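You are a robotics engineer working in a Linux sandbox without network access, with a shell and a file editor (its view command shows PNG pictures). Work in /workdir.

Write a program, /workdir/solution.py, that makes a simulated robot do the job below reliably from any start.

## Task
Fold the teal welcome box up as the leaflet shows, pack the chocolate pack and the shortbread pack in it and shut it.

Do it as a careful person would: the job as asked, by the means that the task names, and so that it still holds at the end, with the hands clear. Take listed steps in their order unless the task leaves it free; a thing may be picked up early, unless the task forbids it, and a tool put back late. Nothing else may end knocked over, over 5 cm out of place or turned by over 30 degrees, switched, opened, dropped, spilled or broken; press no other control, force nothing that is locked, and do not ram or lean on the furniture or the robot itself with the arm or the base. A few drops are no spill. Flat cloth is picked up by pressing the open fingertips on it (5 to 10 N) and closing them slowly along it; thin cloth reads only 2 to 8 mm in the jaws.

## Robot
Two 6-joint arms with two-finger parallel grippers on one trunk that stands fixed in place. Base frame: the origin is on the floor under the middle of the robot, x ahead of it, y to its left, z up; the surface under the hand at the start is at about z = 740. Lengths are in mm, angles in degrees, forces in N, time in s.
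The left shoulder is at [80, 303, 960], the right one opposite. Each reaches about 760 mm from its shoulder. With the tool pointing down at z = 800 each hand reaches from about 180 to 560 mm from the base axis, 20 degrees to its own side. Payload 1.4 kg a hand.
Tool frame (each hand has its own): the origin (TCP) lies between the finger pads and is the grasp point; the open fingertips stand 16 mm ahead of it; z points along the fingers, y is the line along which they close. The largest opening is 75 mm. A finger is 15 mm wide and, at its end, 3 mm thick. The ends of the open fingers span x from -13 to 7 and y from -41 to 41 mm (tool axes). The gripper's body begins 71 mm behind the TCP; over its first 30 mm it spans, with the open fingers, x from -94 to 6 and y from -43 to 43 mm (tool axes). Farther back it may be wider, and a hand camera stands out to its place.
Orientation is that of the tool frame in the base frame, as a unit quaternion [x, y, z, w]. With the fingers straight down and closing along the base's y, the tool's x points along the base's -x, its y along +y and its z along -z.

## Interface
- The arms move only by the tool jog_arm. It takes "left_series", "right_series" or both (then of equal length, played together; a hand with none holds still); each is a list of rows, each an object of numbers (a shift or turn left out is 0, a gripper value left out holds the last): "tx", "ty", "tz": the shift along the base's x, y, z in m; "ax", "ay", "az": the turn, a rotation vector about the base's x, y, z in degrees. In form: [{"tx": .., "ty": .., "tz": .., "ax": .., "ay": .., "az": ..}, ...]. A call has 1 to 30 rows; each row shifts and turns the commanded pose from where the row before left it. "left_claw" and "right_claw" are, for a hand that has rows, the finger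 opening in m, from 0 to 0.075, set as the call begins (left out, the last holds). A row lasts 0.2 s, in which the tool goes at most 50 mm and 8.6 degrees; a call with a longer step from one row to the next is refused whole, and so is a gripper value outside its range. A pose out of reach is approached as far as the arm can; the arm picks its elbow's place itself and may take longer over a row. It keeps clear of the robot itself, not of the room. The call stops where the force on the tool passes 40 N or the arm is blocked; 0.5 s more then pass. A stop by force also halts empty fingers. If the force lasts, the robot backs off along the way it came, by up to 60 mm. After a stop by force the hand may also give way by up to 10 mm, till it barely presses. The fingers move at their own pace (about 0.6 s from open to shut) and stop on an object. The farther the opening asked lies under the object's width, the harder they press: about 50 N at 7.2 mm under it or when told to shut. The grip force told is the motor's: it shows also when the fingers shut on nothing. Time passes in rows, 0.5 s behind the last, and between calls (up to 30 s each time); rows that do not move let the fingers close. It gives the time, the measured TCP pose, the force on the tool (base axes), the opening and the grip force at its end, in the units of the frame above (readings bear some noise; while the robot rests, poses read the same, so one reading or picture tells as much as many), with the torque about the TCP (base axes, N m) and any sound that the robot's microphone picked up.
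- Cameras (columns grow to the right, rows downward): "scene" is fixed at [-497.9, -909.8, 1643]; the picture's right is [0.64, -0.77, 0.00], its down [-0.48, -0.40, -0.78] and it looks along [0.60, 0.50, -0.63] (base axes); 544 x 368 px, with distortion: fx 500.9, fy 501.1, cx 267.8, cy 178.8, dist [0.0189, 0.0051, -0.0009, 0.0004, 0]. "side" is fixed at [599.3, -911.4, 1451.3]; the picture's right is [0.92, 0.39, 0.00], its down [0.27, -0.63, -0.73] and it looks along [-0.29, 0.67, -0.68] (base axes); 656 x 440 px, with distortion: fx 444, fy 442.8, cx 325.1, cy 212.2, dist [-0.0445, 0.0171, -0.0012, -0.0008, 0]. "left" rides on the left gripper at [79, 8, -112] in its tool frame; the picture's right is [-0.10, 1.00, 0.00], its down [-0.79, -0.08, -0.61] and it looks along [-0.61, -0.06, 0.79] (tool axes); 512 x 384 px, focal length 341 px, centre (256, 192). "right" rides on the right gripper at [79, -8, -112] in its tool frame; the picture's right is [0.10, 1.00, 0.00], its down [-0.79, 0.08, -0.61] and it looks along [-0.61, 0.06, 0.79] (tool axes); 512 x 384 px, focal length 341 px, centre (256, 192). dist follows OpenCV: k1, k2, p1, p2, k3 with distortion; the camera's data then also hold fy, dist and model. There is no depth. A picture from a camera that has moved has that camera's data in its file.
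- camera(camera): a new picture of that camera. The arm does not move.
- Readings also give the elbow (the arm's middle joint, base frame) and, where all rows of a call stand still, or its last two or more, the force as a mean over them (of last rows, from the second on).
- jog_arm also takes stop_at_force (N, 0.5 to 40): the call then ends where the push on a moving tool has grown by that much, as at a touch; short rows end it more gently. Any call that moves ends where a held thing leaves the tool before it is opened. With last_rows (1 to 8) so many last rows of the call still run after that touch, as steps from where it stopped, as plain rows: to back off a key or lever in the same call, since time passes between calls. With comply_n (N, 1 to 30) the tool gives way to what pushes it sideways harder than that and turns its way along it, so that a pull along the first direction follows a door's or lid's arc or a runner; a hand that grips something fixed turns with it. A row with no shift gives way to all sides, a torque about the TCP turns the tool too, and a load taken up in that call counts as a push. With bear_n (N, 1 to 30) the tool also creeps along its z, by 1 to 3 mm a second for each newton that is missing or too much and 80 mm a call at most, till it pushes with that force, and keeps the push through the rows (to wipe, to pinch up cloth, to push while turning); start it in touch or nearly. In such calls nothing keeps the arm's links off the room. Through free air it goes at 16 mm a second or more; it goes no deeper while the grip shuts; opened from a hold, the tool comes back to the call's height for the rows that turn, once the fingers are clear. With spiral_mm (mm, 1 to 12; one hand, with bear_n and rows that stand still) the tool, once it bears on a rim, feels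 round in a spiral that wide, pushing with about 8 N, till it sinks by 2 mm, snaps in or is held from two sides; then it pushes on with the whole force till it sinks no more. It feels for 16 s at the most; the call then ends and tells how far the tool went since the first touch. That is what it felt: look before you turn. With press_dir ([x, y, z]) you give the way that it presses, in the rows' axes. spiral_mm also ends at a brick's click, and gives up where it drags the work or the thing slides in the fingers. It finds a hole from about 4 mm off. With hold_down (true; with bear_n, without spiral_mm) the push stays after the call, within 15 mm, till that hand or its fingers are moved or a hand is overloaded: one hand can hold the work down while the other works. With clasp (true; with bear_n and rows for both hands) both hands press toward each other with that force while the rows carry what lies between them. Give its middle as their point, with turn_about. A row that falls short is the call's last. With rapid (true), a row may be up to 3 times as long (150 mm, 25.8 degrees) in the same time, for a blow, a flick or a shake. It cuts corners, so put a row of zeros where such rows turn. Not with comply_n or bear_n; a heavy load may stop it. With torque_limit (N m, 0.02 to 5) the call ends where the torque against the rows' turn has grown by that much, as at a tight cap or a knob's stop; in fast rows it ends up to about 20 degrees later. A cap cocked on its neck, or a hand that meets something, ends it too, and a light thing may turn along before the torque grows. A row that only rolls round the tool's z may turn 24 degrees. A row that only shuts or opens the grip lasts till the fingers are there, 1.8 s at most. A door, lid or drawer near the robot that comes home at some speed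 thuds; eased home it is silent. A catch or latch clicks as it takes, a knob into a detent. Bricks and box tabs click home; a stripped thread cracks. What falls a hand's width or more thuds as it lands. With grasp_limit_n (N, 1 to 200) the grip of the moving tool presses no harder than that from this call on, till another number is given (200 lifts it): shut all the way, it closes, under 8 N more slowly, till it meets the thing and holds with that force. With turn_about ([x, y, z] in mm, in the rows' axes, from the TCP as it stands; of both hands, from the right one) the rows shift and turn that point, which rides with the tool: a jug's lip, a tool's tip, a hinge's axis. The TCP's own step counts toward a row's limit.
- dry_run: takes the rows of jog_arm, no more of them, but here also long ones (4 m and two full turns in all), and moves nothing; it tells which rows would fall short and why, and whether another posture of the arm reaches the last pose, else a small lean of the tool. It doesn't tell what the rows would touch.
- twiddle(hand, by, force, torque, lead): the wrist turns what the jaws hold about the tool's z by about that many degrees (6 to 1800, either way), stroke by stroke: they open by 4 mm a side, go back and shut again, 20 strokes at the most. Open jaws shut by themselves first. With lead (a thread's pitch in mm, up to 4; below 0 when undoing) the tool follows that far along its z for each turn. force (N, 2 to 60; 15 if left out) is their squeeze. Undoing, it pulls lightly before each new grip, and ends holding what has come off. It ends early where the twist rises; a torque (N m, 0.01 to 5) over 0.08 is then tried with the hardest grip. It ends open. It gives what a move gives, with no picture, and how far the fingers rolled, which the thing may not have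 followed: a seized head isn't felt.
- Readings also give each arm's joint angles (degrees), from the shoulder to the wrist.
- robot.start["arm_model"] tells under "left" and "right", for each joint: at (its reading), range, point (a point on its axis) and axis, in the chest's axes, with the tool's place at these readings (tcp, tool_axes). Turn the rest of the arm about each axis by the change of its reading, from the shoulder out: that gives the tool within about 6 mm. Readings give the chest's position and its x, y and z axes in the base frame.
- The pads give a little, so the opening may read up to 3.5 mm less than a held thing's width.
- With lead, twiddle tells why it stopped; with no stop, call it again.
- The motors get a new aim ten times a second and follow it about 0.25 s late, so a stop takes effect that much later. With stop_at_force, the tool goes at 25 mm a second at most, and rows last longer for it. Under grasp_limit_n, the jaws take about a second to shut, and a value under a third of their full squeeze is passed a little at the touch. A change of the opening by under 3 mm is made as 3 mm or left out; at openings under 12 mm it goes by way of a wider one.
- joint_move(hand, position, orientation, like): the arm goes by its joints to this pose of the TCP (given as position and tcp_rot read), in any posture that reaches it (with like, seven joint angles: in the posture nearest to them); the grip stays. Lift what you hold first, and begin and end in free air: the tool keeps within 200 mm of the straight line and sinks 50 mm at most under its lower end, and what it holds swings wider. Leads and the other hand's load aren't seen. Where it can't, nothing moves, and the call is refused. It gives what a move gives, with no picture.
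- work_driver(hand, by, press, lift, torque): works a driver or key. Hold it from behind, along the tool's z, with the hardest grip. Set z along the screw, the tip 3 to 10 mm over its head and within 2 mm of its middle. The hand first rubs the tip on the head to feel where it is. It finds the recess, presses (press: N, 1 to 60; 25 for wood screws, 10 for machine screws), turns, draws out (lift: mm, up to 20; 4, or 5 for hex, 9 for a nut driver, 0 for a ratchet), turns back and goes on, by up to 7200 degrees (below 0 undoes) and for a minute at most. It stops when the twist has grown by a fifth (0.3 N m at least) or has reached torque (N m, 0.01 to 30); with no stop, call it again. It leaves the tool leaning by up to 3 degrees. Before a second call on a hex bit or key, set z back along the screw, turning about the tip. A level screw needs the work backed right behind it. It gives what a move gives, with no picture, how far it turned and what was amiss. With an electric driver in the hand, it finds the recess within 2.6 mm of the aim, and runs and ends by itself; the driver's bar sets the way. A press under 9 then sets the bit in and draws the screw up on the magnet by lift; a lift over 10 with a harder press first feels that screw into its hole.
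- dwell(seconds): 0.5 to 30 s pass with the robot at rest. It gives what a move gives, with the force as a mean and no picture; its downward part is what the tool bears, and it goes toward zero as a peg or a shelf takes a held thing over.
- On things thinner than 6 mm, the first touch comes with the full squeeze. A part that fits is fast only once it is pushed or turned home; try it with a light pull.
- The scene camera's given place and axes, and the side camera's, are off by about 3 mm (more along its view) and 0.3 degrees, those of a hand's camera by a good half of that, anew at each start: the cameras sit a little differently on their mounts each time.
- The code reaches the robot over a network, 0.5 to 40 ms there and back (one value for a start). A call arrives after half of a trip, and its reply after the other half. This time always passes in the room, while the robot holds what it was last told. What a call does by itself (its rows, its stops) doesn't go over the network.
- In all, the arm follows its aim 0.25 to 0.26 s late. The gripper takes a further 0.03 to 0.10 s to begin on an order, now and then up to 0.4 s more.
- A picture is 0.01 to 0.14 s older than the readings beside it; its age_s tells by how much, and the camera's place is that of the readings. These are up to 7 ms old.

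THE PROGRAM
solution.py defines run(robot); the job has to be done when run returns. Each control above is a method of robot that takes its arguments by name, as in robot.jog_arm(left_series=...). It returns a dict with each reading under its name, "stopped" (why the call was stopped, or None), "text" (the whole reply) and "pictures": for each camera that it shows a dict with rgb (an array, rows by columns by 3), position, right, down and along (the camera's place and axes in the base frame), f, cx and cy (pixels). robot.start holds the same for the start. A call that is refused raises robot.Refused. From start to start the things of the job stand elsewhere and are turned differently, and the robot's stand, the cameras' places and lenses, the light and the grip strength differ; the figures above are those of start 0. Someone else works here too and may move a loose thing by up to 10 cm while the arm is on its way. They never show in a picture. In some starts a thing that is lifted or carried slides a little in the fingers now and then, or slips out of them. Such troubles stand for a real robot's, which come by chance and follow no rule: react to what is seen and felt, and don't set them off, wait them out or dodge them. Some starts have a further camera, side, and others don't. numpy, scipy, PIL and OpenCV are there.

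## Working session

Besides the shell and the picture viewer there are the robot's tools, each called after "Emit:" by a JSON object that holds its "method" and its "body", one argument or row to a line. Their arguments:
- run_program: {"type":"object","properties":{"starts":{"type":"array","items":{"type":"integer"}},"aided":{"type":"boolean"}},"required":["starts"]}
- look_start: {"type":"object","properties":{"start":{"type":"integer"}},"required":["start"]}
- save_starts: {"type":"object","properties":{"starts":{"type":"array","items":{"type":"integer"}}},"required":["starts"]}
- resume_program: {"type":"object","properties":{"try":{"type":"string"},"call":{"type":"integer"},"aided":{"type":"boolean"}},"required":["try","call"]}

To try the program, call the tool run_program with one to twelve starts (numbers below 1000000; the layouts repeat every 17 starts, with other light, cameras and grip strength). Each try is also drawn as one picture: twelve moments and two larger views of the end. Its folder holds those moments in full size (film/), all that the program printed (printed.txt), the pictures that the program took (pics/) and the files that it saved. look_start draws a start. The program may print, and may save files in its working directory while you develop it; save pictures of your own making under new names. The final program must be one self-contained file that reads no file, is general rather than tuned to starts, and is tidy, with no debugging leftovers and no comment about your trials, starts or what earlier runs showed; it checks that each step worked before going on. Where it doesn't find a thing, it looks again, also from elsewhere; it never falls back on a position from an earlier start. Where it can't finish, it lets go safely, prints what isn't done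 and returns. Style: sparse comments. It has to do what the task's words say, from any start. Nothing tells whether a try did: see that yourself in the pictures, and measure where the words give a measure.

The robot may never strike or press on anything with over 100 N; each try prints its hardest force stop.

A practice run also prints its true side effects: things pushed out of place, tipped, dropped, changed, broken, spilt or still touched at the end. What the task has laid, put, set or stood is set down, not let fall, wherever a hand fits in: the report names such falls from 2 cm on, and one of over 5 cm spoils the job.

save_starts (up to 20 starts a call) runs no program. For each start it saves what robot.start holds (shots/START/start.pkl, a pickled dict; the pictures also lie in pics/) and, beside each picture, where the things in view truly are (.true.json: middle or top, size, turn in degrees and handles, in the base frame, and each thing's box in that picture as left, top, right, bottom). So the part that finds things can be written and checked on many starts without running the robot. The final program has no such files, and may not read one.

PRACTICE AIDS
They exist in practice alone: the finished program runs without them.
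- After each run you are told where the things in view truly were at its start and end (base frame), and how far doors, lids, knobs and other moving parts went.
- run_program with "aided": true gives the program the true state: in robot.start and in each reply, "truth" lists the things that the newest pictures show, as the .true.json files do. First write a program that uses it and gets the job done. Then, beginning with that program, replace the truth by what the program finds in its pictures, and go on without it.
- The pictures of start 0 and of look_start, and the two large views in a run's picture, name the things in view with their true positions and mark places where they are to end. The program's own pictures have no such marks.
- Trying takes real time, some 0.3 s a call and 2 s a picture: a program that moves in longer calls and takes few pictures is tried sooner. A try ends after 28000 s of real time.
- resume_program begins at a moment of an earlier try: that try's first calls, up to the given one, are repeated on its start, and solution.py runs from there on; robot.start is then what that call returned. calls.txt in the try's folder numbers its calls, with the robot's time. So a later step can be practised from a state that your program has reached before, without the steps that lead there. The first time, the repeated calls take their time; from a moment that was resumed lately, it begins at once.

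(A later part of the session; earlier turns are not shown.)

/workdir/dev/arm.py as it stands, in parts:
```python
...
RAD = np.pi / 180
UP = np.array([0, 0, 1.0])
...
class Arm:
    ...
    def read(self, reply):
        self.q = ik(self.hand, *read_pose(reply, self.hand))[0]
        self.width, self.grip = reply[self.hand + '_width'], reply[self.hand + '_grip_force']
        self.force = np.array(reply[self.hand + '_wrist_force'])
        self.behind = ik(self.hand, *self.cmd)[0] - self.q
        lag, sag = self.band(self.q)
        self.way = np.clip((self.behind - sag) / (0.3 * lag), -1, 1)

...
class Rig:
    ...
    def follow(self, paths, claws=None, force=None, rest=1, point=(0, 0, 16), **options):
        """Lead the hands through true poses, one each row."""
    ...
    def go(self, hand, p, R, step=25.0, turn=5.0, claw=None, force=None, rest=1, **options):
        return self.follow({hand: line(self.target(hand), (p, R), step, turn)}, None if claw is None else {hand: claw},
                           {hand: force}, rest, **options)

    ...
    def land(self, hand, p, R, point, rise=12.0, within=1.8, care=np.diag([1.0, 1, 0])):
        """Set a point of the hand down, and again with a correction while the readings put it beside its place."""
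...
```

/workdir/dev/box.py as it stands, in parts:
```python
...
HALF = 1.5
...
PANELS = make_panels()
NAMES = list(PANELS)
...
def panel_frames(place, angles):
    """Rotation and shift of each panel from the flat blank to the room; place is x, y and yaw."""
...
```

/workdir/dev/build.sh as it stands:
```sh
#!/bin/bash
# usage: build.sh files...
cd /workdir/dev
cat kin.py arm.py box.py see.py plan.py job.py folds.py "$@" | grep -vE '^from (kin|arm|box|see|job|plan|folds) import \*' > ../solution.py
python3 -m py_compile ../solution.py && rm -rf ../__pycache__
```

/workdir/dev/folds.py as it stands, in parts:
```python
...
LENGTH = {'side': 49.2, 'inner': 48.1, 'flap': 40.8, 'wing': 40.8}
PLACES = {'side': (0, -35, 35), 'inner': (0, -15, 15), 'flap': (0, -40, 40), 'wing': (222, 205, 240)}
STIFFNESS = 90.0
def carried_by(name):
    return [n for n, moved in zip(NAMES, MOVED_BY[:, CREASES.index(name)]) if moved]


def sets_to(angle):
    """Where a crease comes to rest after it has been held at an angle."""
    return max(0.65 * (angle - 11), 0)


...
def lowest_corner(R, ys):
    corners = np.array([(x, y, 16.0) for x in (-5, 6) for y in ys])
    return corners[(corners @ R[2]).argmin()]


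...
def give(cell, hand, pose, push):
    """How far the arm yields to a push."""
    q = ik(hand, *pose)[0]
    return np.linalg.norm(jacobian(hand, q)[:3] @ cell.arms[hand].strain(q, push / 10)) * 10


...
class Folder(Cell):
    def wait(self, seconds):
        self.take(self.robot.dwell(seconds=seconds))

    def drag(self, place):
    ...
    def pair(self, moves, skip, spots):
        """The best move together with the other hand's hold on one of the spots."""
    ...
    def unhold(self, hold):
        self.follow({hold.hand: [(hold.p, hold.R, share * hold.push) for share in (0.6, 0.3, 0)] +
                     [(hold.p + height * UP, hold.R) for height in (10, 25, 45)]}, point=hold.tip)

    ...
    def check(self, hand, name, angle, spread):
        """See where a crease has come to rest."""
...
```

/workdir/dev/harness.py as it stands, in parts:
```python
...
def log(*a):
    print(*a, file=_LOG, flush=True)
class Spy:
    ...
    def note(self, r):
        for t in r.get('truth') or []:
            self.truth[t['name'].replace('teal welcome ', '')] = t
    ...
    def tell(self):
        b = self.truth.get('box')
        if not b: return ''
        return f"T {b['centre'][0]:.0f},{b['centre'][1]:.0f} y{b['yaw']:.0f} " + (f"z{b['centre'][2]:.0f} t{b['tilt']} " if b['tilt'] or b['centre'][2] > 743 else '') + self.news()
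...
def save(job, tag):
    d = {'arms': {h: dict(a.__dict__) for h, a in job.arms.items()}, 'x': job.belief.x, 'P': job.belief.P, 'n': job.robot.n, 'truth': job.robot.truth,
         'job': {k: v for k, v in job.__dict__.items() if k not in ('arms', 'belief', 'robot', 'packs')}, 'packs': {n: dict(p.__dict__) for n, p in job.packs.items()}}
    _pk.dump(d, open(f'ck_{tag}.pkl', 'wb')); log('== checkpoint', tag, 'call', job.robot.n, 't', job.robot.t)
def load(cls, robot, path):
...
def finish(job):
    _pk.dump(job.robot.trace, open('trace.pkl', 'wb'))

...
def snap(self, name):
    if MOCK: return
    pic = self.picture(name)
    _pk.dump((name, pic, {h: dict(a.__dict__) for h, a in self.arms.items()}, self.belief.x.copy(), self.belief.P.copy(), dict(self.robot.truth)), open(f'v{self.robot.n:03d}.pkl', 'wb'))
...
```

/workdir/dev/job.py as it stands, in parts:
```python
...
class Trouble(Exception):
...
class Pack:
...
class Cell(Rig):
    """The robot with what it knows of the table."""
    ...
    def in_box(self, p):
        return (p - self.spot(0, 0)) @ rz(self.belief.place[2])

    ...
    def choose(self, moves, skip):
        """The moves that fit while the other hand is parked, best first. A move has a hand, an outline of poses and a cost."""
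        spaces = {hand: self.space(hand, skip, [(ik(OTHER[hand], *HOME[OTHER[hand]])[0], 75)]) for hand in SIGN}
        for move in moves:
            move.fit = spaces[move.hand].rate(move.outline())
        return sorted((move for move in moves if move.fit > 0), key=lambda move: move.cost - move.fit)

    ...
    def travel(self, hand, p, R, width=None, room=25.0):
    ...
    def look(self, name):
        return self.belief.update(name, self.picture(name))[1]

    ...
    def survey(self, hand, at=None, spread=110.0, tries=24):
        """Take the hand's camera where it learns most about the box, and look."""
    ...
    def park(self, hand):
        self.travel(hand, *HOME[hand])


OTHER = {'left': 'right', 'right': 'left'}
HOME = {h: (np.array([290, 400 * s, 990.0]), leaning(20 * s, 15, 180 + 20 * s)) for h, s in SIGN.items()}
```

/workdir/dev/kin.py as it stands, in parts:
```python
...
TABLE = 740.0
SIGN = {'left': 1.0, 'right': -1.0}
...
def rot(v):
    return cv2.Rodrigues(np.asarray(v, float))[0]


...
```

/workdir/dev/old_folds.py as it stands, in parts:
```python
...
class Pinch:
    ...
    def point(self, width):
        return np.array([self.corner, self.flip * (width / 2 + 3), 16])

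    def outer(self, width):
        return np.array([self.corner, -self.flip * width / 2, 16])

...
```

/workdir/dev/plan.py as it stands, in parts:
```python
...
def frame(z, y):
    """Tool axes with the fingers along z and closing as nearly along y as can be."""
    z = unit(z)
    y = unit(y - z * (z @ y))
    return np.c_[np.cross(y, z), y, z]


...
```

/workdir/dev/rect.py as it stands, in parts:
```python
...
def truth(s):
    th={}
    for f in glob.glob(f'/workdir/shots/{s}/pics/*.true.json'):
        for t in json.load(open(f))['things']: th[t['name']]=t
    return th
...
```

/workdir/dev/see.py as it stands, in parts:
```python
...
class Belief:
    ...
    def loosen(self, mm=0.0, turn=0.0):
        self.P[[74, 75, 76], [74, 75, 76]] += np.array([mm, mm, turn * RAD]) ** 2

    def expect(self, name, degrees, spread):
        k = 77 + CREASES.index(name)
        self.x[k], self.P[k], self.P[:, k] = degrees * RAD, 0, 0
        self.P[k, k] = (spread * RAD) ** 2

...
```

```bash
cd /workdir/dev; cp folds.py old_folds4.py; cat > lift.py <<'EOF'


class Crease:
    """A panel's crease in the room, at one place along it."""

    def __init__(self, cell, name, shift):
        parent, at, axis, _ = PANELS[name]
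        R, t = (part[NAMES.index(parent)] for part in panel_frames(cell.belief.place, cell.belief.angles))
        self.length = LENGTH[name.strip('+-')]
        self.origin = R @ [*np.add(at, np.abs(axis) * shift), 0] + t
        self.axis, self.normal = R @ [*axis, 0], R[:, 2]
        self.out = np.cross(self.normal, self.axis)

    def along(self, angle):
        return self.out * np.cos(angle * RAD) + self.normal * np.sin(angle * RAD)

    def edge(self, angle):
        return self.origin + self.along(angle) * self.length - self.along(angle + 90) * HALF

    def polar(self, point):
        """The angle and the distance from the crease at which the panel's outer face passes through a point."""
        a, b = (point - self.origin) @ self.out, (point - self.origin) @ self.normal
        reach = np.hypot(a, b)
        return np.degrees(np.arctan2(-a, b) + HALF / reach) + 90, reach


class Lift(Crease):
    """One finger's pad pushes a panel of the lying card up by its edge, and then on over."""
    width = 36

    def __init__(self, cell, name, high, hand, flip, tilt, lean, shift):
        super().__init__(cell, name, shift)
        self.hand, self.tilt, self.high, self.options = hand, tilt, high, (hand, flip, tilt, lean, shift)
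        self.R = rot(-self.axis * tilt * RAD) @ frame(-UP + np.tan(lean * RAD) * self.axis, -flip * self.out)
        self.tip = lowest_corner(self.R, [-flip * self.width / 2])
        self.cost = abs(lean) / 150 + abs(shift - PLACES[name.strip('+-')][0]) / 500

    def pose(self, angle, deep=0.0, off=0.0, height=0.0):
        tip = self.edge(angle) - deep * self.along(max(angle, 90 - self.tilt)) + off * self.out
        tip[2] = max(tip[2], TABLE + 3 * np.sin(self.tilt * RAD))
        return tip + height * UP - self.R @ self.tip, self.R

    def push(self, angle, thrust, rest=0.0):
        return self.along(angle + 90) * STIFFNESS * (angle - rest) * RAD / self.length - thrust * self.along(angle)

    def at(self, arm):
        p, R = arm.pose()
        return p + R @ self.tip

    def outline(self):
        return [(*self.pose(0, 0, 8, 35), self.width, 0 * UP), (*self.pose(0, 0, 8), self.width, -4 * UP),
                (*self.pose(0), self.width, self.push(0, 5)), (*self.pose(45), self.width, self.push(45, 5))] + [
            (*self.pose(angle, 12), self.width, self.push(angle, 0, 60)) for angle in (90, self.high)]


class Folder2(Folder):
    paired = True

    def lift_for(self, name, high, spots):
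        return self.pair([Lift(self, name, high, hand, flip, 12, lean, shift) for hand in SIGN for flip in (1, -1)
                          for lean in (-30, -15, 0, 15, 30) for shift in PLACES[name.strip('+-')]], carried_by(name), spots)

    def start_bend(self, lift, thrust=4.5, top=46):
        hand, arm = lift.hand, self.arms[lift.hand]
        self.travel(hand, *lift.pose(0, 0, 7, 25), lift.width)
        self.go(hand, *lift.pose(0, 0, 7, 8), 8, rest=0)
        self.follow({hand: [lift.pose(0, 0, 7, h) for h in (4, 0, -2)] + [(*lift.pose(0, 0, 7, -2), -3 * UP)]}, point=lift.tip)
        self.note('down', lift)
        self.follow({hand: [(*lift.pose(0, 0, 7 * (1 - k), -1), lift.push(0, thrust * k) - 3 * UP) for k in (0.3, 0.6, 1)] +
                     [(*lift.pose(0, 0, 0, -1), lift.push(0, thrust) - 1 * UP)]}, point=lift.tip)
        self.note('in', lift)
        for part in np.array_split(np.linspace(0, top, 17)[1:], 4):
            self.follow({hand: [(*lift.pose(a), lift.push(a, thrust)) for a in part]}, point=lift.tip, rest=0)
            self.note(f' up {part[-1]:.0f}', lift)
        self.wait(6)
        self.note(' held', lift)
        angle, reach = lift.polar(lift.at(arm))
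        self.follow({hand: [(*lift.pose(angle), lift.push(angle, 0, 20))] + [lift.pose(angle, 0, off, off / 3) for off in (8, 16, 24)]}, point=lift.tip)
        self.note(' off', lift)
        return angle if reach > lift.length - 5 else 0

    def fold_over(self, lift, rest, high):
        hand, arm = lift.hand, self.arms[lift.hand]
        deep = min(lift.length * np.sin(rest * RAD) - 3, 12)
        self.go(hand, *lift.pose(rest, deep, 14), 8, rest=0)
        self.note('low', lift)
        angles = np.arange(rest, high, 7)
        for part in np.array_split(np.r_[angles, high], 4):
            self.follow({hand: [(*lift.pose(a, min(deep + (a - rest) / 8, 12)), lift.push(a, 2 * (a < 70), max(rest, sets_to(a)))) for a in part]}, point=lift.tip, rest=0)
            self.note(f' over {part[-1]:.0f}', lift)
        self.wait(5)
        self.note(' held', lift)
        self.wait(4)
        self.note(' held', lift)
        self.follow({hand: [lift.pose(a, 12) for a in np.arange(high, 70, -10)] + [lift.pose(70, 12, 5, h) for h in (10, 25, 40)]}, point=lift.tip)
        self.note(' off', lift)
EOF
cat > xb.py <<'EOF'
def _note(self, tag, P=None, *more):
    s = ''
    if hasattr(P, 'polar'):
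        A = self.arms[P.hand]; t = P.at(A); a, r = P.polar(t)
        s = f"a {a:.0f} r {r:.1f} z {t[2] - TABLE:.1f} s {(t - P.origin) @ P.axis:.0f}"
    elif isinstance(P, str):
        A = self.arms[P]; p, R = A.pose(); s = f'tip {self.in_box(p + 16 * R[:, 2])} w {A.width}'
    log(self.robot.n, tag, s, *more, self.robot.tell())
Cell.note = _note
def tell_belief(J, guess={}):
    if MOCK:
        for n, a in guess.items(): J.belief.expect(n, a, 1.5)
        return
    J.snap('scene')
    for n, a in J.robot.angles().items(): J.belief.expect(n, a, 1.5)
    b = J.robot.truth['box']; d = np.array(b['centre'][:2]) - J.belief.place[:2]
    J.belief.place[:2] += d; J.belief.place[2] = b['yaw'] * RAD; J.belief.loosen(2, 1)
def tell_angles(J, guess={}):
    for n, a in (guess if MOCK else J.robot.angles()).items(): J.belief.expect(n, a, 1.5)
def tell_packs(J):
    for n, size in (('chocolate pack', (115, 50, 19)), ('shortbread pack', (110, 52, 21))):
        t = J.robot.truth[n]; J.packs[n] = Pack(size, t['centre'], t['yaw'] * RAD)
def move_to(J, x, y, yaw=180):
    place = np.array([x, y, yaw * RAD])
    for _ in range(3):
        d = place - J.belief.place; d[2] = (d[2] + np.pi) % (2 * np.pi) - np.pi
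        if np.hypot(*d[:2]) < 12 and abs(d[2]) < 4 * RAD: break
        hand = J.drag(place); J.survey(hand); J.park(hand)
def others_off(J, hand):
    o = OTHER[hand]
    if np.linalg.norm(J.arms[o].pose()[0] - HOME[o][0]) > 40: J.park(o)
_ch = Cell.choose
def _choose(self, moves, skip):
    r = _ch(self, moves, skip)
    if r and not isinstance(r[0], Hold) and not getattr(self, 'paired', False): others_off(self, r[0].hand)
    return r
Cell.choose = _choose
EOF
cat > x9.py <<'EOF'
def run(robot):
    J = load(Folder2, robot, '/workdir/runs/024_start10/ck_placed.pkl'); robot = J.robot
    try:
        J.snap('scene'); tell_packs(J)
        for name, spots, high in (('side-', [(x, y) for x in (0, 50) for y in (-50, 0, 50)], 138), ('flap', [(x, 150) for x in (-40, 0, 40)], 150),
                                  ('side+', [(x, y) for x in (0, -50) for y in (-50, 0, 50)], 138), ('wing-', [(x, y) for x in (0, 50) for y in (150, 200)], 155)):
            try:
                lift, hold = J.lift_for(name, high, spots)
            except Trouble as e:
                log(name, e); continue
            J.hold(hold); J.note('hold', hold.hand)
            for k in range(3):
                a = J.start_bend(lift)
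                if a > 25: break
            tell_angles(J, {name: 22})
            if a > 25: J.fold_over(lift, J.belief.angle(name), high)
            tell_angles(J, {name: 85})
            J.unhold(hold); J.park(lift.hand); J.park(hold.hand); J.look('scene')
        save(J, 'all')
    except Trouble as e: log(e)
    finally: finish(J)
EOF
./build.sh lift.py harness.py xb.py x9.py && python3 mock.py && grep -E 'pair|room|way' /tmp/mock/log.txt
```

```text
mock calls 72 sim 141 real 5
36 pair  ('right', 1, 12, -30, 35) 0.17 ('left', 50, -50, -60, 20, 180) 0.14 T 376,-20 y178 
60 pair  ('right', 1, 12, 0, 0) 1 ('left', 40, 150, -30, 20, 270) 1.0 T 376,-20 y178 
side+ there is no room for both hands
84 pair  ('right', -1, 12, 0, 222) 0.84 ('left', 50, 150, -30, 20, 270) 0.84 T 376,-20 y178 
```

Emit:
{"method": "resume_program", "body": {
  "try": "024_start10",
  "call": 36,
  "aided": true
}}

```text
start 10: the program ran to its end; ended at 318 s after 116 calls; force stops 0; side effects: none; picture: runs/033_start10/film.png
truly, at the start (base frame, mm): teal welcome box middle [354.0, -43.0, 741.0], turned 177.0 degrees; chocolate pack middle [479.0, 314.0, 749.0], turned 81.0 degrees; teal welcome box inside top [354.0, -45.0, 743.0], turned 177.0 degrees; shortbread pack middle [265.0, 203.0, 750.0], turned 0.0 degrees; teal welcome box right side middle [238.0, -37.0, 741.0], turned to 0.0 degrees (shut 90.0, open 0.0); teal welcome box inner wall middle [363.0, 118.0, 741.0], turned to 0.0 degrees (shut 90.0, open 0.0); teal welcome box right front ear middle [244.0, 70.0, 741.0], turned to -0.0 degrees (shut 90.0, open 0.0); teal welcome box wall top middle [362.0, 91.0, 741.0], turned to -0.0 degrees (shut 90.0, open 0.0); teal welcome box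 right back ear middle [232.0, -142.0, 741.0], turned to 0.0 degrees (shut 90.0, open 0.0); teal welcome box front wall middle [360.0, 63.0, 741.0], turned to -0.0 degrees (shut 90.0, open 0.0); teal welcome box back wall middle [348.0, -150.0, 741.0], turned to -0.0 degrees (shut 90.0, open 0.0); teal welcome box left side middle [470.0, -50.0, 741.0], turned to 0.0 degrees (shut 90.0, open 0.0); teal welcome box right lid wing middle [237.0, -248.0, 741.0], turned to 0.0 degrees (shut 90.0, open 0.0); teal welcome box left front ear middle [476.0, 57.0, 741.0], turned to -0.0 degrees (shut 90.0, open 0.0); teal welcome box left back ear middle [464.0, -155.0, 741.0], turned to 0.0 degrees (shut 90.0, open 0.0); teal welcome box lid middle [342.0, -250.0, 741.0], turned to 0.0 degrees (shut 90.0, open 0.0)
truly, at the end (base frame, mm): teal welcome box middle [359.0, -25.0, 742.0], turned 171.0 degrees; chocolate pack middle [479.0, 314.0, 749.0], turned 81.0 degrees; teal welcome box inside top [359.0, -27.0, 743.0], turned 171.0 degrees; shortbread pack middle [265.0, 203.0, 750.0], turned 0.0 degrees; teal welcome box lid flap middle [313.0, -325.0, 742.0], turned to 0.0 degrees (shut 90.0, open 0.0); teal welcome box lid middle [328.0, -230.0, 741.0], turned to 0.1 degrees (shut 90.0, open 0.0); teal welcome box right lid wing middle [223.0, -217.0, 742.0], turned to 0.2 degrees (shut 90.0, open 0.0); teal welcome box left lid wing middle [432.0, -249.0, 742.0], turned to 0.2 degrees (shut 90.0, open 0.0); teal welcome box inner wall middle [383.0, 135.0, 742.0], turned to -0.0 degrees (shut 90.0, open 0.0); teal welcome box back wall middle [343.0, -130.0, 742.0], turned to -0.1 degrees (shut 90.0, open 0.0); teal welcome box right front ear middle [260.0, 99.0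, 742.0], turned to 0.0 degrees (shut 90.0, open 0.0); teal welcome box right back ear middle [228.0, -112.0, 742.0], turned to 0.1 degrees (shut 90.0, open 0.0); teal welcome box wall top middle [379.0, 107.0, 742.0], turned to -0.0 degrees (shut 90.0, open 0.0); teal welcome box left back ear middle [458.0, -147.0, 742.0], turned to 0.1 degrees (shut 90.0, open 0.0); teal welcome box front wall middle [375.0, 80.0, 742.0], turned to 0.0 degrees (shut 90.0, open 0.0)
truly, parts that move: teal welcome box right side turns from 90 (shut) to 0 (open) degrees: 0 at the start, 0 to 0.2 on the way, 0.1 at the end; teal welcome box inner wall turns from 90 (shut) to 0 (open) degrees: 0 at the start, 0 to 0 on the way, -0 at the end; teal welcome box right front ear turns from 90 (shut) to 0 (open) degrees: -0 at the start, -0 to -0 on the way, 0 at the end; teal welcome box wall top turns from 90 (shut) to 0 (open) degrees: -0 at the start, -0 to -0 on the way, -0 at the end; teal welcome box right back ear turns from 90 (shut) to 0 (open) degrees: 0 at the start, 0 to 0.1 on the way, 0.1 at the end; teal welcome box front wall turns from 90 (shut) to 0 (open) degrees: -0 at the start, -0 to 0.1 on the way, 0 at the end; teal welcome box back wall turns from 90 (shut) to 0 (open) degrees: -0 at the start, -0.1 to 0.1 on the way, -0.1 at the end; teal welcome box left side turns from 90 (shut) to 0 (open) degrees: 0 at the start, 0 to 6.1 on the way, 0 at the end
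```

```bash
/workdir/dev/L 120 90
```

```text
033_start10
37 pair  ('right', 1, 12, -30, 35) 0.17 ('left', 50, -50, -60, 20, 180) 0.14 T 
40 hold tip [ 53.3 -48.2  -1.1] w 0.0 T 
43 down a -1 r 57.0 z -0.8 s -2 T 
44 in a -0 r 54.7 z -0.3 s -2 T 
45  up 12 a 8 r 42.7 z 5.7 s 2 T side-=6
46  up 23 a 8 r 38.1 z 5.3 s 6 T 
47  up 34 a 33 r 23.4 z 13.0 s 8 T side-=-0
48  up 46 a 160 r 6.7 z 5.2 s 11 T 
49  held a 159 r 7.6 z 5.6 s 11 T 
   ! 50 jog_arm right hand short: row 1 (row 1: the arm would meet the other arm; short by 6.0 mm and 0.0 degrees)
50  off a 179 r 32.6 z 3.4 s 14 T 
54 down a -1 r 56.2 z -0.8 s 2 T 
55 in a -1 r 54.0 z -0.9 s 2 T 
56  up 12 a 2 r 35.0 z 0.9 s 5 T 
57  up 23 a 7 r 31.5 z 3.9 s 8 T side-=4
58  up 34 a 50 r 14.6 z 11.6 s 14 T side-=0
59  up 46 a 159 r 5.1 z 4.6 s 16 T 
60  held a 165 r 5.4 z 4.3 s 15 T 
   ! 61 jog_arm right hand short: row 1 (row 1: the arm would meet the other arm; short by 4.0 mm and 0.0 degrees)
61  off a 181 r 24.6 z 2.4 s 18 T 
65 down a -1 r 56.1 z -1.0 s -1 T 
66 in a -1 r 53.7 z -0.7 s -2 T 
67  up 12 a 11 r 21.0 z 3.9 s 3 T 
68  up 23 a 48 r 5.3 z 4.3 s 9 T 
69  up 34 a 100 r 11.8 z 13.2 s 8 T 
70  up 46 a 167 r 9.7 z 5.1 s 10 T 
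71  held a 169 r 10.1 z 4.9 s 10 T 
   ! 72 jog_arm right hand short: row 1 (row 1: the arm would meet the other arm; short by 4.0 mm and 0.0 degrees)
72  off a 181 r 26.3 z 2.5 s 12 T 
look 78 scene 0.15 [374.3 -16.4] 178.6 err  | T 
78 pair  ('right', 1, 12, 0, 0) 1 ('left', 40, 150, -30, 20, 270) 1.0 T 
81 hold tip [ 50.3 150.2   1.3] w 0.0 T 
84 down a 1 r 48.0 z 1.3 s 1 T 
85 in a 1 r 45.9 z 1.3 s 1 T 
86  up 12 a 19 r 17.7 z 5.9 s 7 T 
87  up 23 a 37 r 20.1 z 12.5 s 7 T 
88  up 34 a 56 r 24.4 z 20.9 s 6 T 
89  up 46 a 71 r 24.5 z 24.3 s 8 T 
90  held a 72 r 24.6 z 24.6 s 7 T 
91  off a 53 r 57.2 z 46.1 s 3 T 
94 down a 1 r 48.1 z 1.1 s 1 T 
95 in a 2 r 45.1 z 1.5 s 1 T 
96  up 12 a 11 r 25.5 z 4.9 s 7 T 
97  up 23 a 30 r 25.8 z 13.3 s 7 T 
98  up 34 a 47 r 25.5 z 19.1 s 7 T 
99  up 46 a 62 r 26.0 z 23.7 s 7 T 
100  held a 63 r 26.0 z 23.9 s 7 T 
101  off a 48 r 60.8 z 45.8 s 0 T 
104 down a 1 r 48.7 z 1.1 s -1 T 
105 in a 2 r 45.9 z 1.6 s -1 T 
106  up 12 a 12 r 26.0 z 5.5 s 5 T 
107  up 23 a 29 r 26.9 z 13.5 s 5 T 
108  up 34 a 49 r 27.2 z 21.1 s 3 T 
109  up 46 a 63 r 27.6 z 25.4 s 5 T 
110  held a 64 r 27.4 z 25.4 s 5 T 
111  off a 45 r 58.2 z 41.6 s 2 T 
look 115 scene 0.17 [374.3 -16.4] 178.6 err  | T 
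side+ there is no room for both hands
115 pair  ('right', -1, 12, -15, 222) 0.99 ('left', 50, 150, -30, 20, 270) 0.99 T 
118 hold tip [ 59.2 151.9   1.3] w 0.0 T 
121 down a -1 r 49.0 z -0.9 s 1 T 
122 in a -1 r 47.9 z -0.9 s 2 T 
123  up 12 a 36 r 5.1 z 3.1 s -3 T 
124  up 23 a 75 r 8.9 z 9.5 s -3 T 
125  up 34 a 99 r 15.0 z 16.4 s -3 T 
126  up 46 a 122 r 18.1 z 17.5 s -1 T 
127  held a 124 r 18.2 z 17.2 s -1 T 
128  off a 98 r 38.3 z 39.6 s 1 T 
131 down a -1 r 49.3 z -0.8 s 1 T 
132 in a -1 r 48.3 z -1.0 s 2 T 
133  up 12 a 25 r 7.1 z 3.0 s -3 T 
134  up 23 a 65 r 9.9 z 9.6 s -3 T 
135  up 34 a 93 r 14.1 z 15.5 s -2 T 
136  up 46 a 131 r 17.5 z 15.6 s -1 T 
137  held a 132 r 17.7 z 15.5 s -1 T 
138  off a 102 r 33.5 z 34.5 s 2 T 
141 down a -1 r 49.1 z -0.9 s 0 T 
142 in a -1 r 47.8 z -1.0 s 1 T 
143  up 12 a 16 r 6.1 z 1.7 s -4 T 
144  up 23 a 83 r 7.2 z 8.3 s -3 T 
145  up 34 a 99 r 14.0 z 15.4 s -3 T 
146  up 46 a 117 r 18.4 z 18.4 s -1 T 
147  held a 121 r 18.4 z 18.0 s -1 T 
148  off a 87 r 44.7 z 45.9 s 1 T 
look 152 scene 0.17 [374.3 -16.4] 178.6 err  | T 
== checkpoint all call 152 t 317.6
```

```bash
cd /workdir/runs/032_start10; python3 -c "
import pickle, numpy as np
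T = pickle.load(open('trace.pkl','rb'))
for n,name,k,r,c in T:
    if 104<=n<=114 or 200<=n<=207 or 56<=n<=64:
        print(n,name,round(k.get('right_claw',-1)*1000,1),len(k.get('right_series',[])),r['right_width'],r['right_grip_force'],r['right_wrist_force'],r['time'])
"
```

```text
56 jog_arm 44.2 1 44.7 0.8 [10.3, 4.9, 11.2] 112.2
57 jog_arm 44.2 2 44.7 1.0 [7.3, 4.5, 17.5] 113.1
58 jog_arm 41.1 2 43.1 13.9 [8.1, 3.2, 17.8] 114.1
59 jog_arm 46.4 1 46.2 0.6 [-0.1, 0.7, 16.8] 114.8
60 jog_arm 42.8 2 43.6 1.7 [3.4, 0.8, 17.6] 115.7
61 jog_arm 39.7 2 41.6 12.0 [1.6, 0.7, 17.5] 116.7
62 jog_arm 44.5 1 44.4 0.1 [1.9, 1.5, 17.2] 117.9
63 jog_arm 40.9 2 41.8 6.8 [7.0, 3.4, 17.3] 118.8
64 jog_arm -1000 4 40.3 0.1 [4.2, 2.6, 17.3] 120.2
104 jog_arm -1000 1 63.1 0.0 [-12.7, -2.8, 15.1] 163.2
105 jog_arm 52.2 1 52.1 0.0 [8.4, 3.7, 9.8] 164.4
106 jog_arm 48.2 1 48.4 1.7 [3.7, 2.7, 9.7] 165.7
107 jog_arm 44.2 1 45.3 6.0 [6.2, 2.8, 10.2] 166.4
108 jog_arm 44.2 2 45.3 5.8 [6.7, 4.1, 17.4] 167.3
109 jog_arm -1000 4 45.3 5.7 [5.8, 1.8, 17.5] 168.7
110 jog_arm -1000 3 45.1 3.6 [3.9, 2.2, 16.1] 169.8
111 jog_arm -1000 3 44.4 19.4 [5.4, 2.7, 13.3] 170.9
112 jog_arm -1000 3 42.9 10.3 [4.4, 0.5, 12.5] 172.1
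113 dwell -1000 0 42.9 9.8 [4.8, 0.9, 11.8] 178.6
114 jog_arm 54.9 2 54.1 0.2 [-1.7, -0.4, 9.7] 179.5
200 jog_arm -1000 1 54.8 0.0 [-11.2, 0.0, 15.3] 292.0
201 jog_arm 43.8 1 43.6 0.1 [8.4, 2.4, 9.6] 292.7
202 jog_arm 39.8 1 40.0 2.2 [6.6, 0.5, 10.6] 293.9
203 jog_arm 35.8 1 37.2 6.8 [5.0, 0.1, 9.2] 294.9
204 jog_arm 35.8 2 37.2 6.4 [6.5, 1.3, 18.2] 295.8
205 jog_arm -1000 4 37.2 6.4 [4.8, 1.6, 15.9] 297.1
206 jog_arm -1000 3 35.4 0.1 [4.5, 2.2, 13.3] 298.3
207 jog_arm -1000 3 35.2 0.0 [5.8, 0.2, 9.8] 299.4
```

```bash
cd /workdir/dev; cat > pry.py <<'EOF'


class Pry(Crease):
    """One fingertip stands on the flat card behind a crease and one on the table; they pinch the panel's edge and roll it up."""
    push = -18 * UP

    def __init__(self, cell, name, back, top, hand, flip, lean, shift):
        super().__init__(cell, name, shift)
        self.hand, self.flip, self.top, self.options = hand, flip, top, (hand, flip, lean, shift, top)
        self.wide = self.length + back + 2
        self.R = frame(-UP + np.tan(lean * RAD) * self.axis, -flip * self.out)
        self.corner = lowest_corner(self.R, [0])[0]
        self.foot = self.origin - back * self.out + HALF * UP
        self.cost = abs(shift - PLACES[name.strip('+-')][0]) / 1000 + abs(lean) / 200 - top / 60 + give(cell, hand, self.pose(top, 50), self.push) / 350

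    def tip(self, width, outer=0.0):
        """In the tool's frame: the standing fingertip, the one at the edge, or a point between them."""
        return np.array([self.corner, self.flip * (width / 2 + 3 - outer * (width + 3)), 16])

    def tips(self, arm):
        p, R = arm.pose()
        return np.array([self.tip(arm.width, outer) for outer in (0, 1)]) @ R.T + p

    def pose(self, roll, width, height=0.0):
        R = rot(self.axis * roll * RAD) @ self.R
        return self.foot + height * UP - R @ self.tip(width), R

    def level(self, width):
        return -np.degrees(2 * HALF / (width + 3))

    def outline(self):
        return [(*self.pose(roll, width, height), width, self.push * (height == 0))
                for roll, width, height in ((0, self.wide, 40), (-5, self.wide, 0), (self.top, self.wide, 0))]


class Folder3(Folder):
    def pry_for(self, name, back, tops, leans=(-35, -25, -12, 12, 25, 35)):
        moves = self.choose([Pry(self, name, back, top, hand, flip, lean, shift) for hand in SIGN for flip in (1, -1) for top in tops
                             for lean in leans for shift in PLACES[name.strip('+-')]], carried_by(name))
        if not moves:
            raise Trouble(f'no hand can get at the {name}')
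        self.note(name, None, moves[0].options, round(moves[0].fit, 2))
        return moves[0]

    def lean_on(self, pry, rolls, width, outer, share=1.0, claw=None, rest=0):
        self.follow({pry.hand: [pry.pose(roll, width, -1) for roll in rolls]}, claw and {pry.hand: claw},
                    {pry.hand: share * pry.push}, rest, pry.tip(width, outer))

    def pry(self, pry, outer=0.55, need=6):
        hand, arm, width = pry.hand, self.arms[pry.hand], pry.wide
        self.travel(hand, *pry.pose(0, width, 25), width)
        self.land(hand, *pry.pose(0, width), pry.tip(width), within=1.8, care=np.outer(pry.out, pry.out))
        self.note('land', pry)
        self.lean_on(pry, [0], width, 0, 0.5)
        self.lean_on(pry, [pry.level(width)] * 2, width, outer)
        self.note('stand', pry)
        for _ in range(7):
            width -= 3.1
            pry.foot = pry.foot + 3.1 * pry.out
            self.lean_on(pry, [pry.level(width)] * 2, width, outer, claw=width)
            self.note(' nip', pry)
            if arm.grip > need:
                break
        width = arm.width
        pry.foot = pry.foot + pry.out * ((pry.tips(arm)[0] - pry.foot) @ pry.out)
        for rolls in np.array_split(np.linspace(pry.level(width), pry.top, 16)[1:], 5):
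            self.lean_on(pry, rolls, width, 0)
            self.note(f' roll {rolls[-1]:.0f}', pry)
            if arm.grip < 1:
                break
        else:
            self.wait(6)
            self.note(' held', pry)
        self.lean_on(pry, rolls[-1:], width + 10, 0, 0.4, width + 10, 1)
        self.follow({hand: [pry.pose(rolls[-1] * (1 - k / 6), width + 10, 12 * k) for k in range(1, 7)]})
EOF
python3 - <<'EOF'
import re
s = open('/workdir/dev/xb.py').read()
s = s.replace("    if hasattr(P, 'polar'):", """    if hasattr(P, 'foot'):
        A = self.arms[P.hand]; t = P.tips(A) - P.origin
        s = f"in {t[0] @ P.out:.1f} {t[0][2]:.1f} out {t[1] @ P.out:.1f} {t[1][2]:.1f} w {A.width} g {A.grip} F {A.force[2]:.0f}"
    elif hasattr(P, 'polar'):""")
open('/workdir/dev/xb.py','w').write(s)
EOF
cat > x10.py <<'EOF'
def run(robot):
    J = load(Folder3, robot, '/workdir/runs/024_start10/ck_placed.pkl'); robot = J.robot
    try:
        J.snap('scene'); tell_packs(J)
        move_to(J, 355, -25)
        for name in ('side-', 'wing-', 'flap', 'inner'):
            for k in range(2):
                pry = J.pry_for(name, 5 if name == 'inner' else 7, (28, 36))
                J.pry(pry)
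                J.check(pry.hand, name, 14, 9)
                if J.belief.angle(name) > 8: break
        J.park('left'); J.park('right'); save(J, 'all')
    except Trouble as e: log(e)
    finally: finish(J)
EOF
./build.sh lift.py pry.py harness.py xb.py x10.py && python3 mock.py && grep -E '\(|room|way' /tmp/mock/log.txt
```

```text
mock calls 70 sim 93 real 6
36 drag  ('right', 106, 60, -10) T 376,-20 y178 
43 side-  ('right', 1, -12, 35, 36) 1 T 376,-20 y178 
58 wing-  ('right', 1, 12, 222, 36) 1 T 376,-20 y178 
73 flap  ('right', 1, -12, 0, 36) 1 T 376,-20 y178 
89 inner  ('left', -1, 12, 0, 36) 1 T 376,-20 y178 
```

Emit:
{"method": "resume_program", "body": {
  "try": "024_start10",
  "call": 36,
  "aided": true
}}

```text
start 10: the program ran to its end; ended at 275 s after 153 calls; force stops 0; side effects: none; picture: runs/034_start10/film.png
truly, at the start (base frame, mm): teal welcome box middle [354.0, -43.0, 741.0], turned 177.0 degrees; chocolate pack middle [479.0, 314.0, 749.0], turned 81.0 degrees; teal welcome box inside top [354.0, -45.0, 743.0], turned 177.0 degrees; shortbread pack middle [265.0, 203.0, 750.0], turned 0.0 degrees; teal welcome box right side middle [238.0, -37.0, 741.0], turned to 0.0 degrees (shut 90.0, open 0.0); teal welcome box inner wall middle [363.0, 118.0, 741.0], turned to 0.0 degrees (shut 90.0, open 0.0); teal welcome box right front ear middle [244.0, 70.0, 741.0], turned to -0.0 degrees (shut 90.0, open 0.0); teal welcome box wall top middle [362.0, 91.0, 741.0], turned to -0.0 degrees (shut 90.0, open 0.0); teal welcome box right back ear middle [232.0, -142.0, 741.0], turned to 0.0 degrees (shut 90.0, open 0.0); teal welcome box front wall middle [360.0, 63.0, 741.0], turned to -0.0 degrees (shut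 90.0, open 0.0); teal welcome box back wall middle [348.0, -150.0, 741.0], turned to -0.0 degrees (shut 90.0, open 0.0); teal welcome box left side middle [470.0, -50.0, 741.0], turned to 0.0 degrees (shut 90.0, open 0.0); teal welcome box right lid wing middle [237.0, -248.0, 741.0], turned to 0.0 degrees (shut 90.0, open 0.0); teal welcome box left front ear middle [476.0, 57.0, 741.0], turned to -0.0 degrees (shut 90.0, open 0.0); teal welcome box left back ear middle [464.0, -155.0, 741.0], turned to 0.0 degrees (shut 90.0, open 0.0); teal welcome box lid middle [342.0, -250.0, 741.0], turned to 0.0 degrees (shut 90.0, open 0.0)
truly, at the end (base frame, mm): teal welcome box middle [366.0, -24.0, 742.0], turned 180.0 degrees; chocolate pack middle [479.0, 314.0, 749.0], turned 81.0 degrees; teal welcome box inside top [366.0, -25.0, 743.0], turned 180.0 degrees; shortbread pack middle [265.0, 203.0, 750.0], turned 0.0 degrees; teal welcome box lid flap middle [365.0, -327.0, 742.0], turned to 0.0 degrees (shut 90.0, open 0.0); teal welcome box right lid wing middle [259.0, -234.0, 742.0], turned to 0.2 degrees (shut 90.0, open 0.0); teal welcome box lid middle [365.0, -231.0, 741.0], turned to 0.0 degrees (shut 90.0, open 0.0); teal welcome box left lid wing middle [471.0, -235.0, 742.0], turned to 0.1 degrees (shut 90.0, open 0.0); teal welcome box inner wall middle [367.0, 138.0, 742.0], turned to 0.4 degrees (shut 90.0, open 0.0); teal welcome box right back ear middle [249.0, -129.0, 742.0], turned to 0.2 degrees (shut 90.0, open 0.0); teal welcome box back wall middle [365.0, -130.0, 742.0], turned to 0.0 degrees (shut 90.0, open 0.0); teal welcome box wall top middle [366.0, 110.0, 742.0], turned to -0.3 degrees (shut 90.0, open 0.0); teal welcome box right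 front ear middle [250.0, 84.0, 742.0], turned to 0.0 degrees (shut 90.0, open 0.0); teal welcome box front wall middle [366.0, 83.0, 742.0], turned to -0.2 degrees (shut 90.0, open 0.0); teal welcome box left back ear middle [481.0, -130.0, 742.0], turned to 0.2 degrees (shut 90.0, open 0.0); teal welcome box left front ear middle [482.0, 83.0, 742.0], turned to 0.1 degrees (shut 90.0, open 0.0)
truly, parts that move: teal welcome box right side turns from 90 (shut) to 0 (open) degrees: 0 at the start, 0 to 0.2 on the way, 0.1 at the end; teal welcome box inner wall turns from 90 (shut) to 0 (open) degrees: 0 at the start, 0 to 0.6 on the way, 0.4 at the end; teal welcome box right front ear turns from 90 (shut) to 0 (open) degrees: -0 at the start, -0 to -0 on the way, 0 at the end; teal welcome box wall top turns from 90 (shut) to 0 (open) degrees: -0 at the start, -0.3 to -0 on the way, -0.3 at the end; teal welcome box right back ear turns from 90 (shut) to 0 (open) degrees: 0 at the start, 0 to 0.2 on the way, 0.2 at the end; teal welcome box front wall turns from 90 (shut) to 0 (open) degrees: -0 at the start, -0.3 to 0.3 on the way, -0.2 at the end; teal welcome box back wall turns from 90 (shut) to 0 (open) degrees: -0 at the start, -0.1 to 0.1 on the way, 0 at the end; teal welcome box left side turns from 90 (shut) to 0 (open) degrees: 0 at the start, 0 to 0.5 on the way, 0.1 at the end
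```

```bash
/workdir/dev/L 120 130 's/ y1[0-9]* / /' | grep -v '^look'
```

```text
034_start10
37 drag  ('right', 106, 60, -10) T 376,-20 
41  short tip [ 16.7 112.4   1.1] w 75.0 [-5.4 -0.5  0. ] 0.8 T 367,-25 
42  short tip [ 19.5 113.8   1.2] w 75.0 [-2.6  0.8  0. ] 0.5 T 364,-26 
46 side-  ('right', 1, -12, 35, 36) 0.96 T 364,-27 
49 land in -7.0 0.7 out 54.1 0.8 w 58.1 g 0.1 F 4 T 364,-27 
51 stand in -7.1 -2.7 out 53.7 -5.5 w 57.9 g 0.0 F 19 T 364,-27 
52  nip in -5.1 -2.6 out 52.6 -5.6 w 54.8 g 0.1 F 18 T 366,-26 
53  nip in -2.8 -2.8 out 51.8 -5.9 w 51.7 g 0.0 F 18 T 367,-26 
54  nip in 0.2 -2.7 out 51.5 -6.0 w 48.4 g 0.0 F 19 T 367,-26 
55  nip in 3.4 -2.6 out 51.8 -5.6 w 45.5 g 0.6 F 19 T 367,-26 
56  nip in 6.2 -2.7 out 51.6 -5.8 w 42.5 g 0.0 F 18 T 366,-26 
57  nip in 9.0 -2.7 out 51.3 -5.8 w 39.4 g 0.0 F 19 T 366,-26 
58  nip in 11.8 -2.6 out 50.9 -5.7 w 36.3 g 0.1 F 18 T 366,-27 
59  roll 4 in 9.2 -4.7 out 48.5 -2.7 w 36.3 g 0.0 F 21 T 366,-27 
62 side-  ('right', 1, -12, 35, 36) 0.91 T 366,-27 
65 land in -5.9 0.3 out 55.4 0.4 w 58.3 g 0.2 F 4 T 366,-27 
67 stand in -6.1 -3.4 out 55.0 -6.1 w 58.1 g 0.0 F 19 T 366,-27 
68  nip in -4.6 -3.5 out 53.8 -6.3 w 55.4 g 1.4 F 18 T 367,-27 
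69  nip in -2.7 -3.1 out 52.3 -6.3 w 52.1 g 0.0 F 18 T 369,-27 
70  nip in 0.2 -2.9 out 52.4 -6.0 w 49.3 g 0.1 F 20 T 369,-27 
71  nip in 2.7 -3.1 out 52.0 -6.0 w 46.4 g 1.6 F 19 T 369,-27 
72  nip in 5.8 -2.9 out 51.2 -6.1 w 42.5 g 0.2 F 19 T 368,-27 
73  nip in 8.7 -3.1 out 51.2 -6.2 w 39.6 g 0.1 F 19 T 368,-27 
74  nip in 11.8 -3.0 out 51.4 -6.0 w 36.7 g 1.0 F 19 T 368,-27 
75  roll 4 in 8.8 -4.5 out 48.0 -2.7 w 36.3 g 0.0 F 22 T 368,-27 
78 wing-  ('right', 1, 12, 222, 36) 1 T 368,-27 
81 land in -6.1 0.8 out 46.4 1.0 w 49.5 g 0.1 F 4 T 368,-27 
83 stand in -7.0 -2.7 out 45.4 -5.6 w 49.5 g 0.0 F 18 T 368,-27 
84  nip in -4.9 -2.4 out 44.1 -5.6 w 46.2 g 0.1 F 18 T 368,-27 
85  nip in -2.4 -2.4 out 43.8 -5.6 w 43.3 g 0.1 F 18 T 369,-27 
86  nip in 0.5 -2.4 out 43.6 -5.6 w 40.3 g 0.1 F 19 T 369,-27 
87  nip in 3.2 -2.4 out 43.3 -5.6 w 37.2 g 0.1 F 18 T 369,-27 
88  nip in 6.6 -2.6 out 43.4 -6.0 w 33.9 g 0.0 F 18 T 369,-27 
89  nip in 9.6 -2.5 out 43.3 -5.6 w 30.8 g 0.1 F 19 T 369,-27 
90  nip in 12.6 -2.5 out 42.9 -5.6 w 27.5 g 0.1 F 19 T 369,-27 
91  roll 3 in 10.7 -3.8 out 41.1 -2.8 w 27.5 g 0.1 F 20 T 369,-27 
96 wing-  ('right', 1, 12, 222, 36) 1 T 368,-27 
99 land in -6.8 0.7 out 45.7 0.5 w 49.5 g 0.0 F 6 T 368,-27 
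101 stand in -7.6 -1.8 out 44.8 -5.3 w 49.5 g 0.1 F 18 T 369,-27 
102  nip in -4.2 -1.8 out 44.9 -5.3 w 46.2 g 0.1 F 20 T 369,-28 
103  nip in -0.9 -2.2 out 44.8 -5.4 w 42.9 g 0.1 F 18 T 369,-28 y-180 
104  nip in 1.7 -2.1 out 44.4 -5.4 w 39.8 g 0.1 F 18 T 369,-28 y-180 
105  nip in 4.8 -2.5 out 44.4 -5.6 w 36.7 g 0.2 F 19 T 369,-28 y-180 
106  nip in 7.8 -2.2 out 44.4 -5.4 w 33.7 g 0.0 F 18 T 369,-28 y-180 
107  nip in 11.2 -2.0 out 44.6 -5.3 w 30.6 g 0.0 F 19 T 369,-28 
108  nip in 14.1 -2.4 out 44.5 -5.5 w 27.5 g 0.0 F 19 T 369,-28 y-180 
109  roll 3 in 11.8 -4.0 out 42.3 -3.1 w 27.5 g 0.0 F 20 T 369,-28 
114 flap  ('right', 1, -12, 0, 36) 1 T 369,-28 
117 land in -8.7 0.2 out 44.2 0.4 w 49.9 g 0.0 F 6 T 369,-28 
119 stand in -7.6 -1.0 out 45.0 -3.7 w 49.7 g 0.0 F 18 T 369,-28 
120  nip in -5.8 -1.2 out 44.1 -3.8 w 46.9 g 0.6 F 18 T 369,-29 
121  nip in -3.1 -1.0 out 43.6 -3.9 w 43.8 g 0.0 F 18 T 369,-30 
122  nip in 0.1 -1.1 out 43.7 -3.8 w 40.7 g 0.0 F 17 T 369,-30 
123  nip in 3.0 -0.8 out 43.5 -3.7 w 37.6 g 0.0 F 18 T 369,-29 
124  nip in 5.9 -0.5 out 43.3 -3.4 w 34.5 g 0.1 F 17 T 369,-29 
125  nip in 9.5 -0.5 out 43.5 -3.5 w 31.2 g 0.1 F 17 T 369,-29 
126  nip in 12.4 -0.8 out 43.5 -3.7 w 28.2 g 0.1 F 17 T 369,-29 
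127  roll 3 in 11.7 -3.0 out 42.8 -1.6 w 28.2 g 0.1 F 22 T 369,-29 
132 flap  ('right', 1, -12, 0, 36) 1 T 369,-29 
135 land in -6.0 -0.1 out 46.9 0.1 w 49.9 g 0.0 F 7 T 369,-29 
137 stand in -5.2 -1.6 out 47.6 -3.8 w 49.9 g 0.1 F 18 T 369,-29 
138  nip in -3.7 -1.4 out 46.6 -3.9 w 47.3 g 1.6 F 20 T 368,-31 
139  nip in -2.0 -1.3 out 44.2 -4.0 w 43.3 g 1.1 F 19 T 368,-31 
140  nip in 0.8 -1.2 out 44.3 -3.9 w 40.5 g 0.1 F 19 T 368,-31 
141  nip in 3.6 -1.1 out 44.1 -3.9 w 37.6 g 1.2 F 18 T 368,-31 
142  nip in 6.3 -1.3 out 44.0 -4.1 w 34.8 g 1.9 F 18 T 368,-31 
143  nip in 9.9 -1.2 out 43.7 -3.9 w 31.0 g 1.8 F 19 T 368,-31 
144  nip in 12.6 -1.3 out 43.6 -4.1 w 28.2 g 0.0 F 20 T 368,-31 
145  roll 3 in 12.0 -3.0 out 43.1 -1.8 w 28.2 g 0.0 F 24 T 368,-31 
151 inner  ('left', -1, 12, 0, 36) 1 T 368,-31 
156 land in -4.0 -0.9 out 54.0 -1.0 w 55.0 g 0.1 F 4 T 368,-31 
158 stand in -4.7 -5.5 out 53.2 -8.4 w 55.0 g 0.0 F 20 T 368,-31 
159  nip in -3.1 -5.3 out 52.2 -8.4 w 52.4 g 2.1 F 20 T 368,-30 
160  nip in -1.6 -5.0 out 50.8 -8.2 w 49.5 g 0.0 F 21 T 367,-28 
161  nip in 1.4 -4.8 out 49.8 -8.0 w 45.5 g 2.0 F 19 T 367,-27 
162  nip in 4.5 -4.8 out 50.0 -8.1 w 42.7 g 0.5 F 20 T 367,-27 
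163  nip in 7.4 -5.0 out 49.9 -8.2 w 39.6 g 0.1 F 20 T 367,-27 
164  nip in 10.2 -4.8 out 49.8 -7.9 w 36.7 g 1.0 F 20 T 367,-27 
165  nip in 13.0 -5.1 out 49.8 -8.2 w 33.9 g 0.1 F 19 T 367,-27 
166  roll 3 in 12.5 -4.2 out 49.3 -2.5 w 33.9 g 0.3 F 17 T 367,-28 
171 inner  ('left', -1, 12, 0, 36) 1 T 367,-28 
174 land in -3.8 -0.2 out 54.0 -0.2 w 54.8 g 0.1 F 4 T 367,-28 
176 stand in -3.1 -5.1 out 54.6 -8.2 w 54.8 g 0.0 F 18 T 367,-27 
177  nip in -2.0 -5.1 out 52.8 -8.3 w 51.9 g 1.4 F 18 T 367,-26 
178  nip in -0.7 -5.3 out 51.2 -8.5 w 49.1 g 1.0 F 18 T 366,-25 
179  nip in 0.9 -5.3 out 50.0 -8.4 w 46.2 g 0.8 F 18 T 366,-24 
180  nip in 4.7 -4.9 out 49.8 -8.2 w 42.2 g 0.0 F 18 T 366,-24 
181  nip in 7.9 -4.8 out 49.7 -8.1 w 38.9 g 0.1 F 18 T 366,-24 
182  nip in 10.6 -5.2 out 49.6 -8.4 w 36.1 g 0.0 F 20 T 366,-24 
183  nip in 13.5 -5.3 out 49.6 -8.3 w 33.2 g 1.8 F 19 T 366,-24 
184  roll 3 in 13.1 -4.5 out 49.1 -2.7 w 33.0 g 0.0 F 17 T 366,-24 
== checkpoint all call 189 t 274.9
```

```bash
cd /workdir/dev; python3 - <<'EOF'
s = open('pry.py').read()
a = s.index("    def pry(self, pry")
s = s[:a] + '''    def pry(self, pry, drop=1.8, need=8):
        hand, arm, width = pry.hand, self.arms[pry.hand], pry.wide
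        self.travel(hand, *pry.pose(0, width, 25), width)
        self.land(hand, *pry.pose(2, width), pry.tip(width), within=1.8, care=np.outer(pry.out, pry.out))
        self.lean_on(pry, [2], width, 0, 0.5)
        self.lean_on(pry, [2], width, 0)
        self.note('stand', pry)
        roll = 2.0
        for _ in range(9):
            missing = drop + np.diff(pry.tips(arm)[:, 2])[0]
            if missing < 0.25:
                break
            roll -= np.clip(0.8 * missing, 0.5, 2)
            self.lean_on(pry, [roll], width, 0)
            self.note(f' level {roll:.1f}', pry)
        for _ in range(6):
            width -= 3.1
            self.lean_on(pry, [roll] * 2, width, 0, claw=width)
            self.note(' nip', pry)
            if arm.grip > need:
                break
        width = arm.width
        pry.foot = pry.foot + pry.out * ((pry.tips(arm)[0] - pry.foot) @ pry.out)
        for rolls in np.array_split(np.linspace(roll, pry.top, 16)[1:], 5):
            self.lean_on(pry, rolls, width, 0)
            self.note(f' roll {rolls[-1]:.0f}', pry)
            if arm.grip < 1:
                break
        else:
            self.wait(6)
            self.note(' held', pry)
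        self.lean_on(pry, rolls[-1:], width + 10, 0, 0.4, width + 10, 1)
        self.follow({hand: [pry.pose(rolls[-1] * (1 - k / 6), width + 10, 12 * k) for k in range(1, 7)]})
'''
open('pry.py','w').write(s)
EOF
sed -i 's/for k in range(2):/for k in range(1):/; s/5 if name == .inner. else 7/6 if name == "inner" else 8/' x10.py
./build.sh lift.py pry.py harness.py xb.py x10.py && python3 mock.py
```

```text
mock calls 81 sim 94 real 7
```

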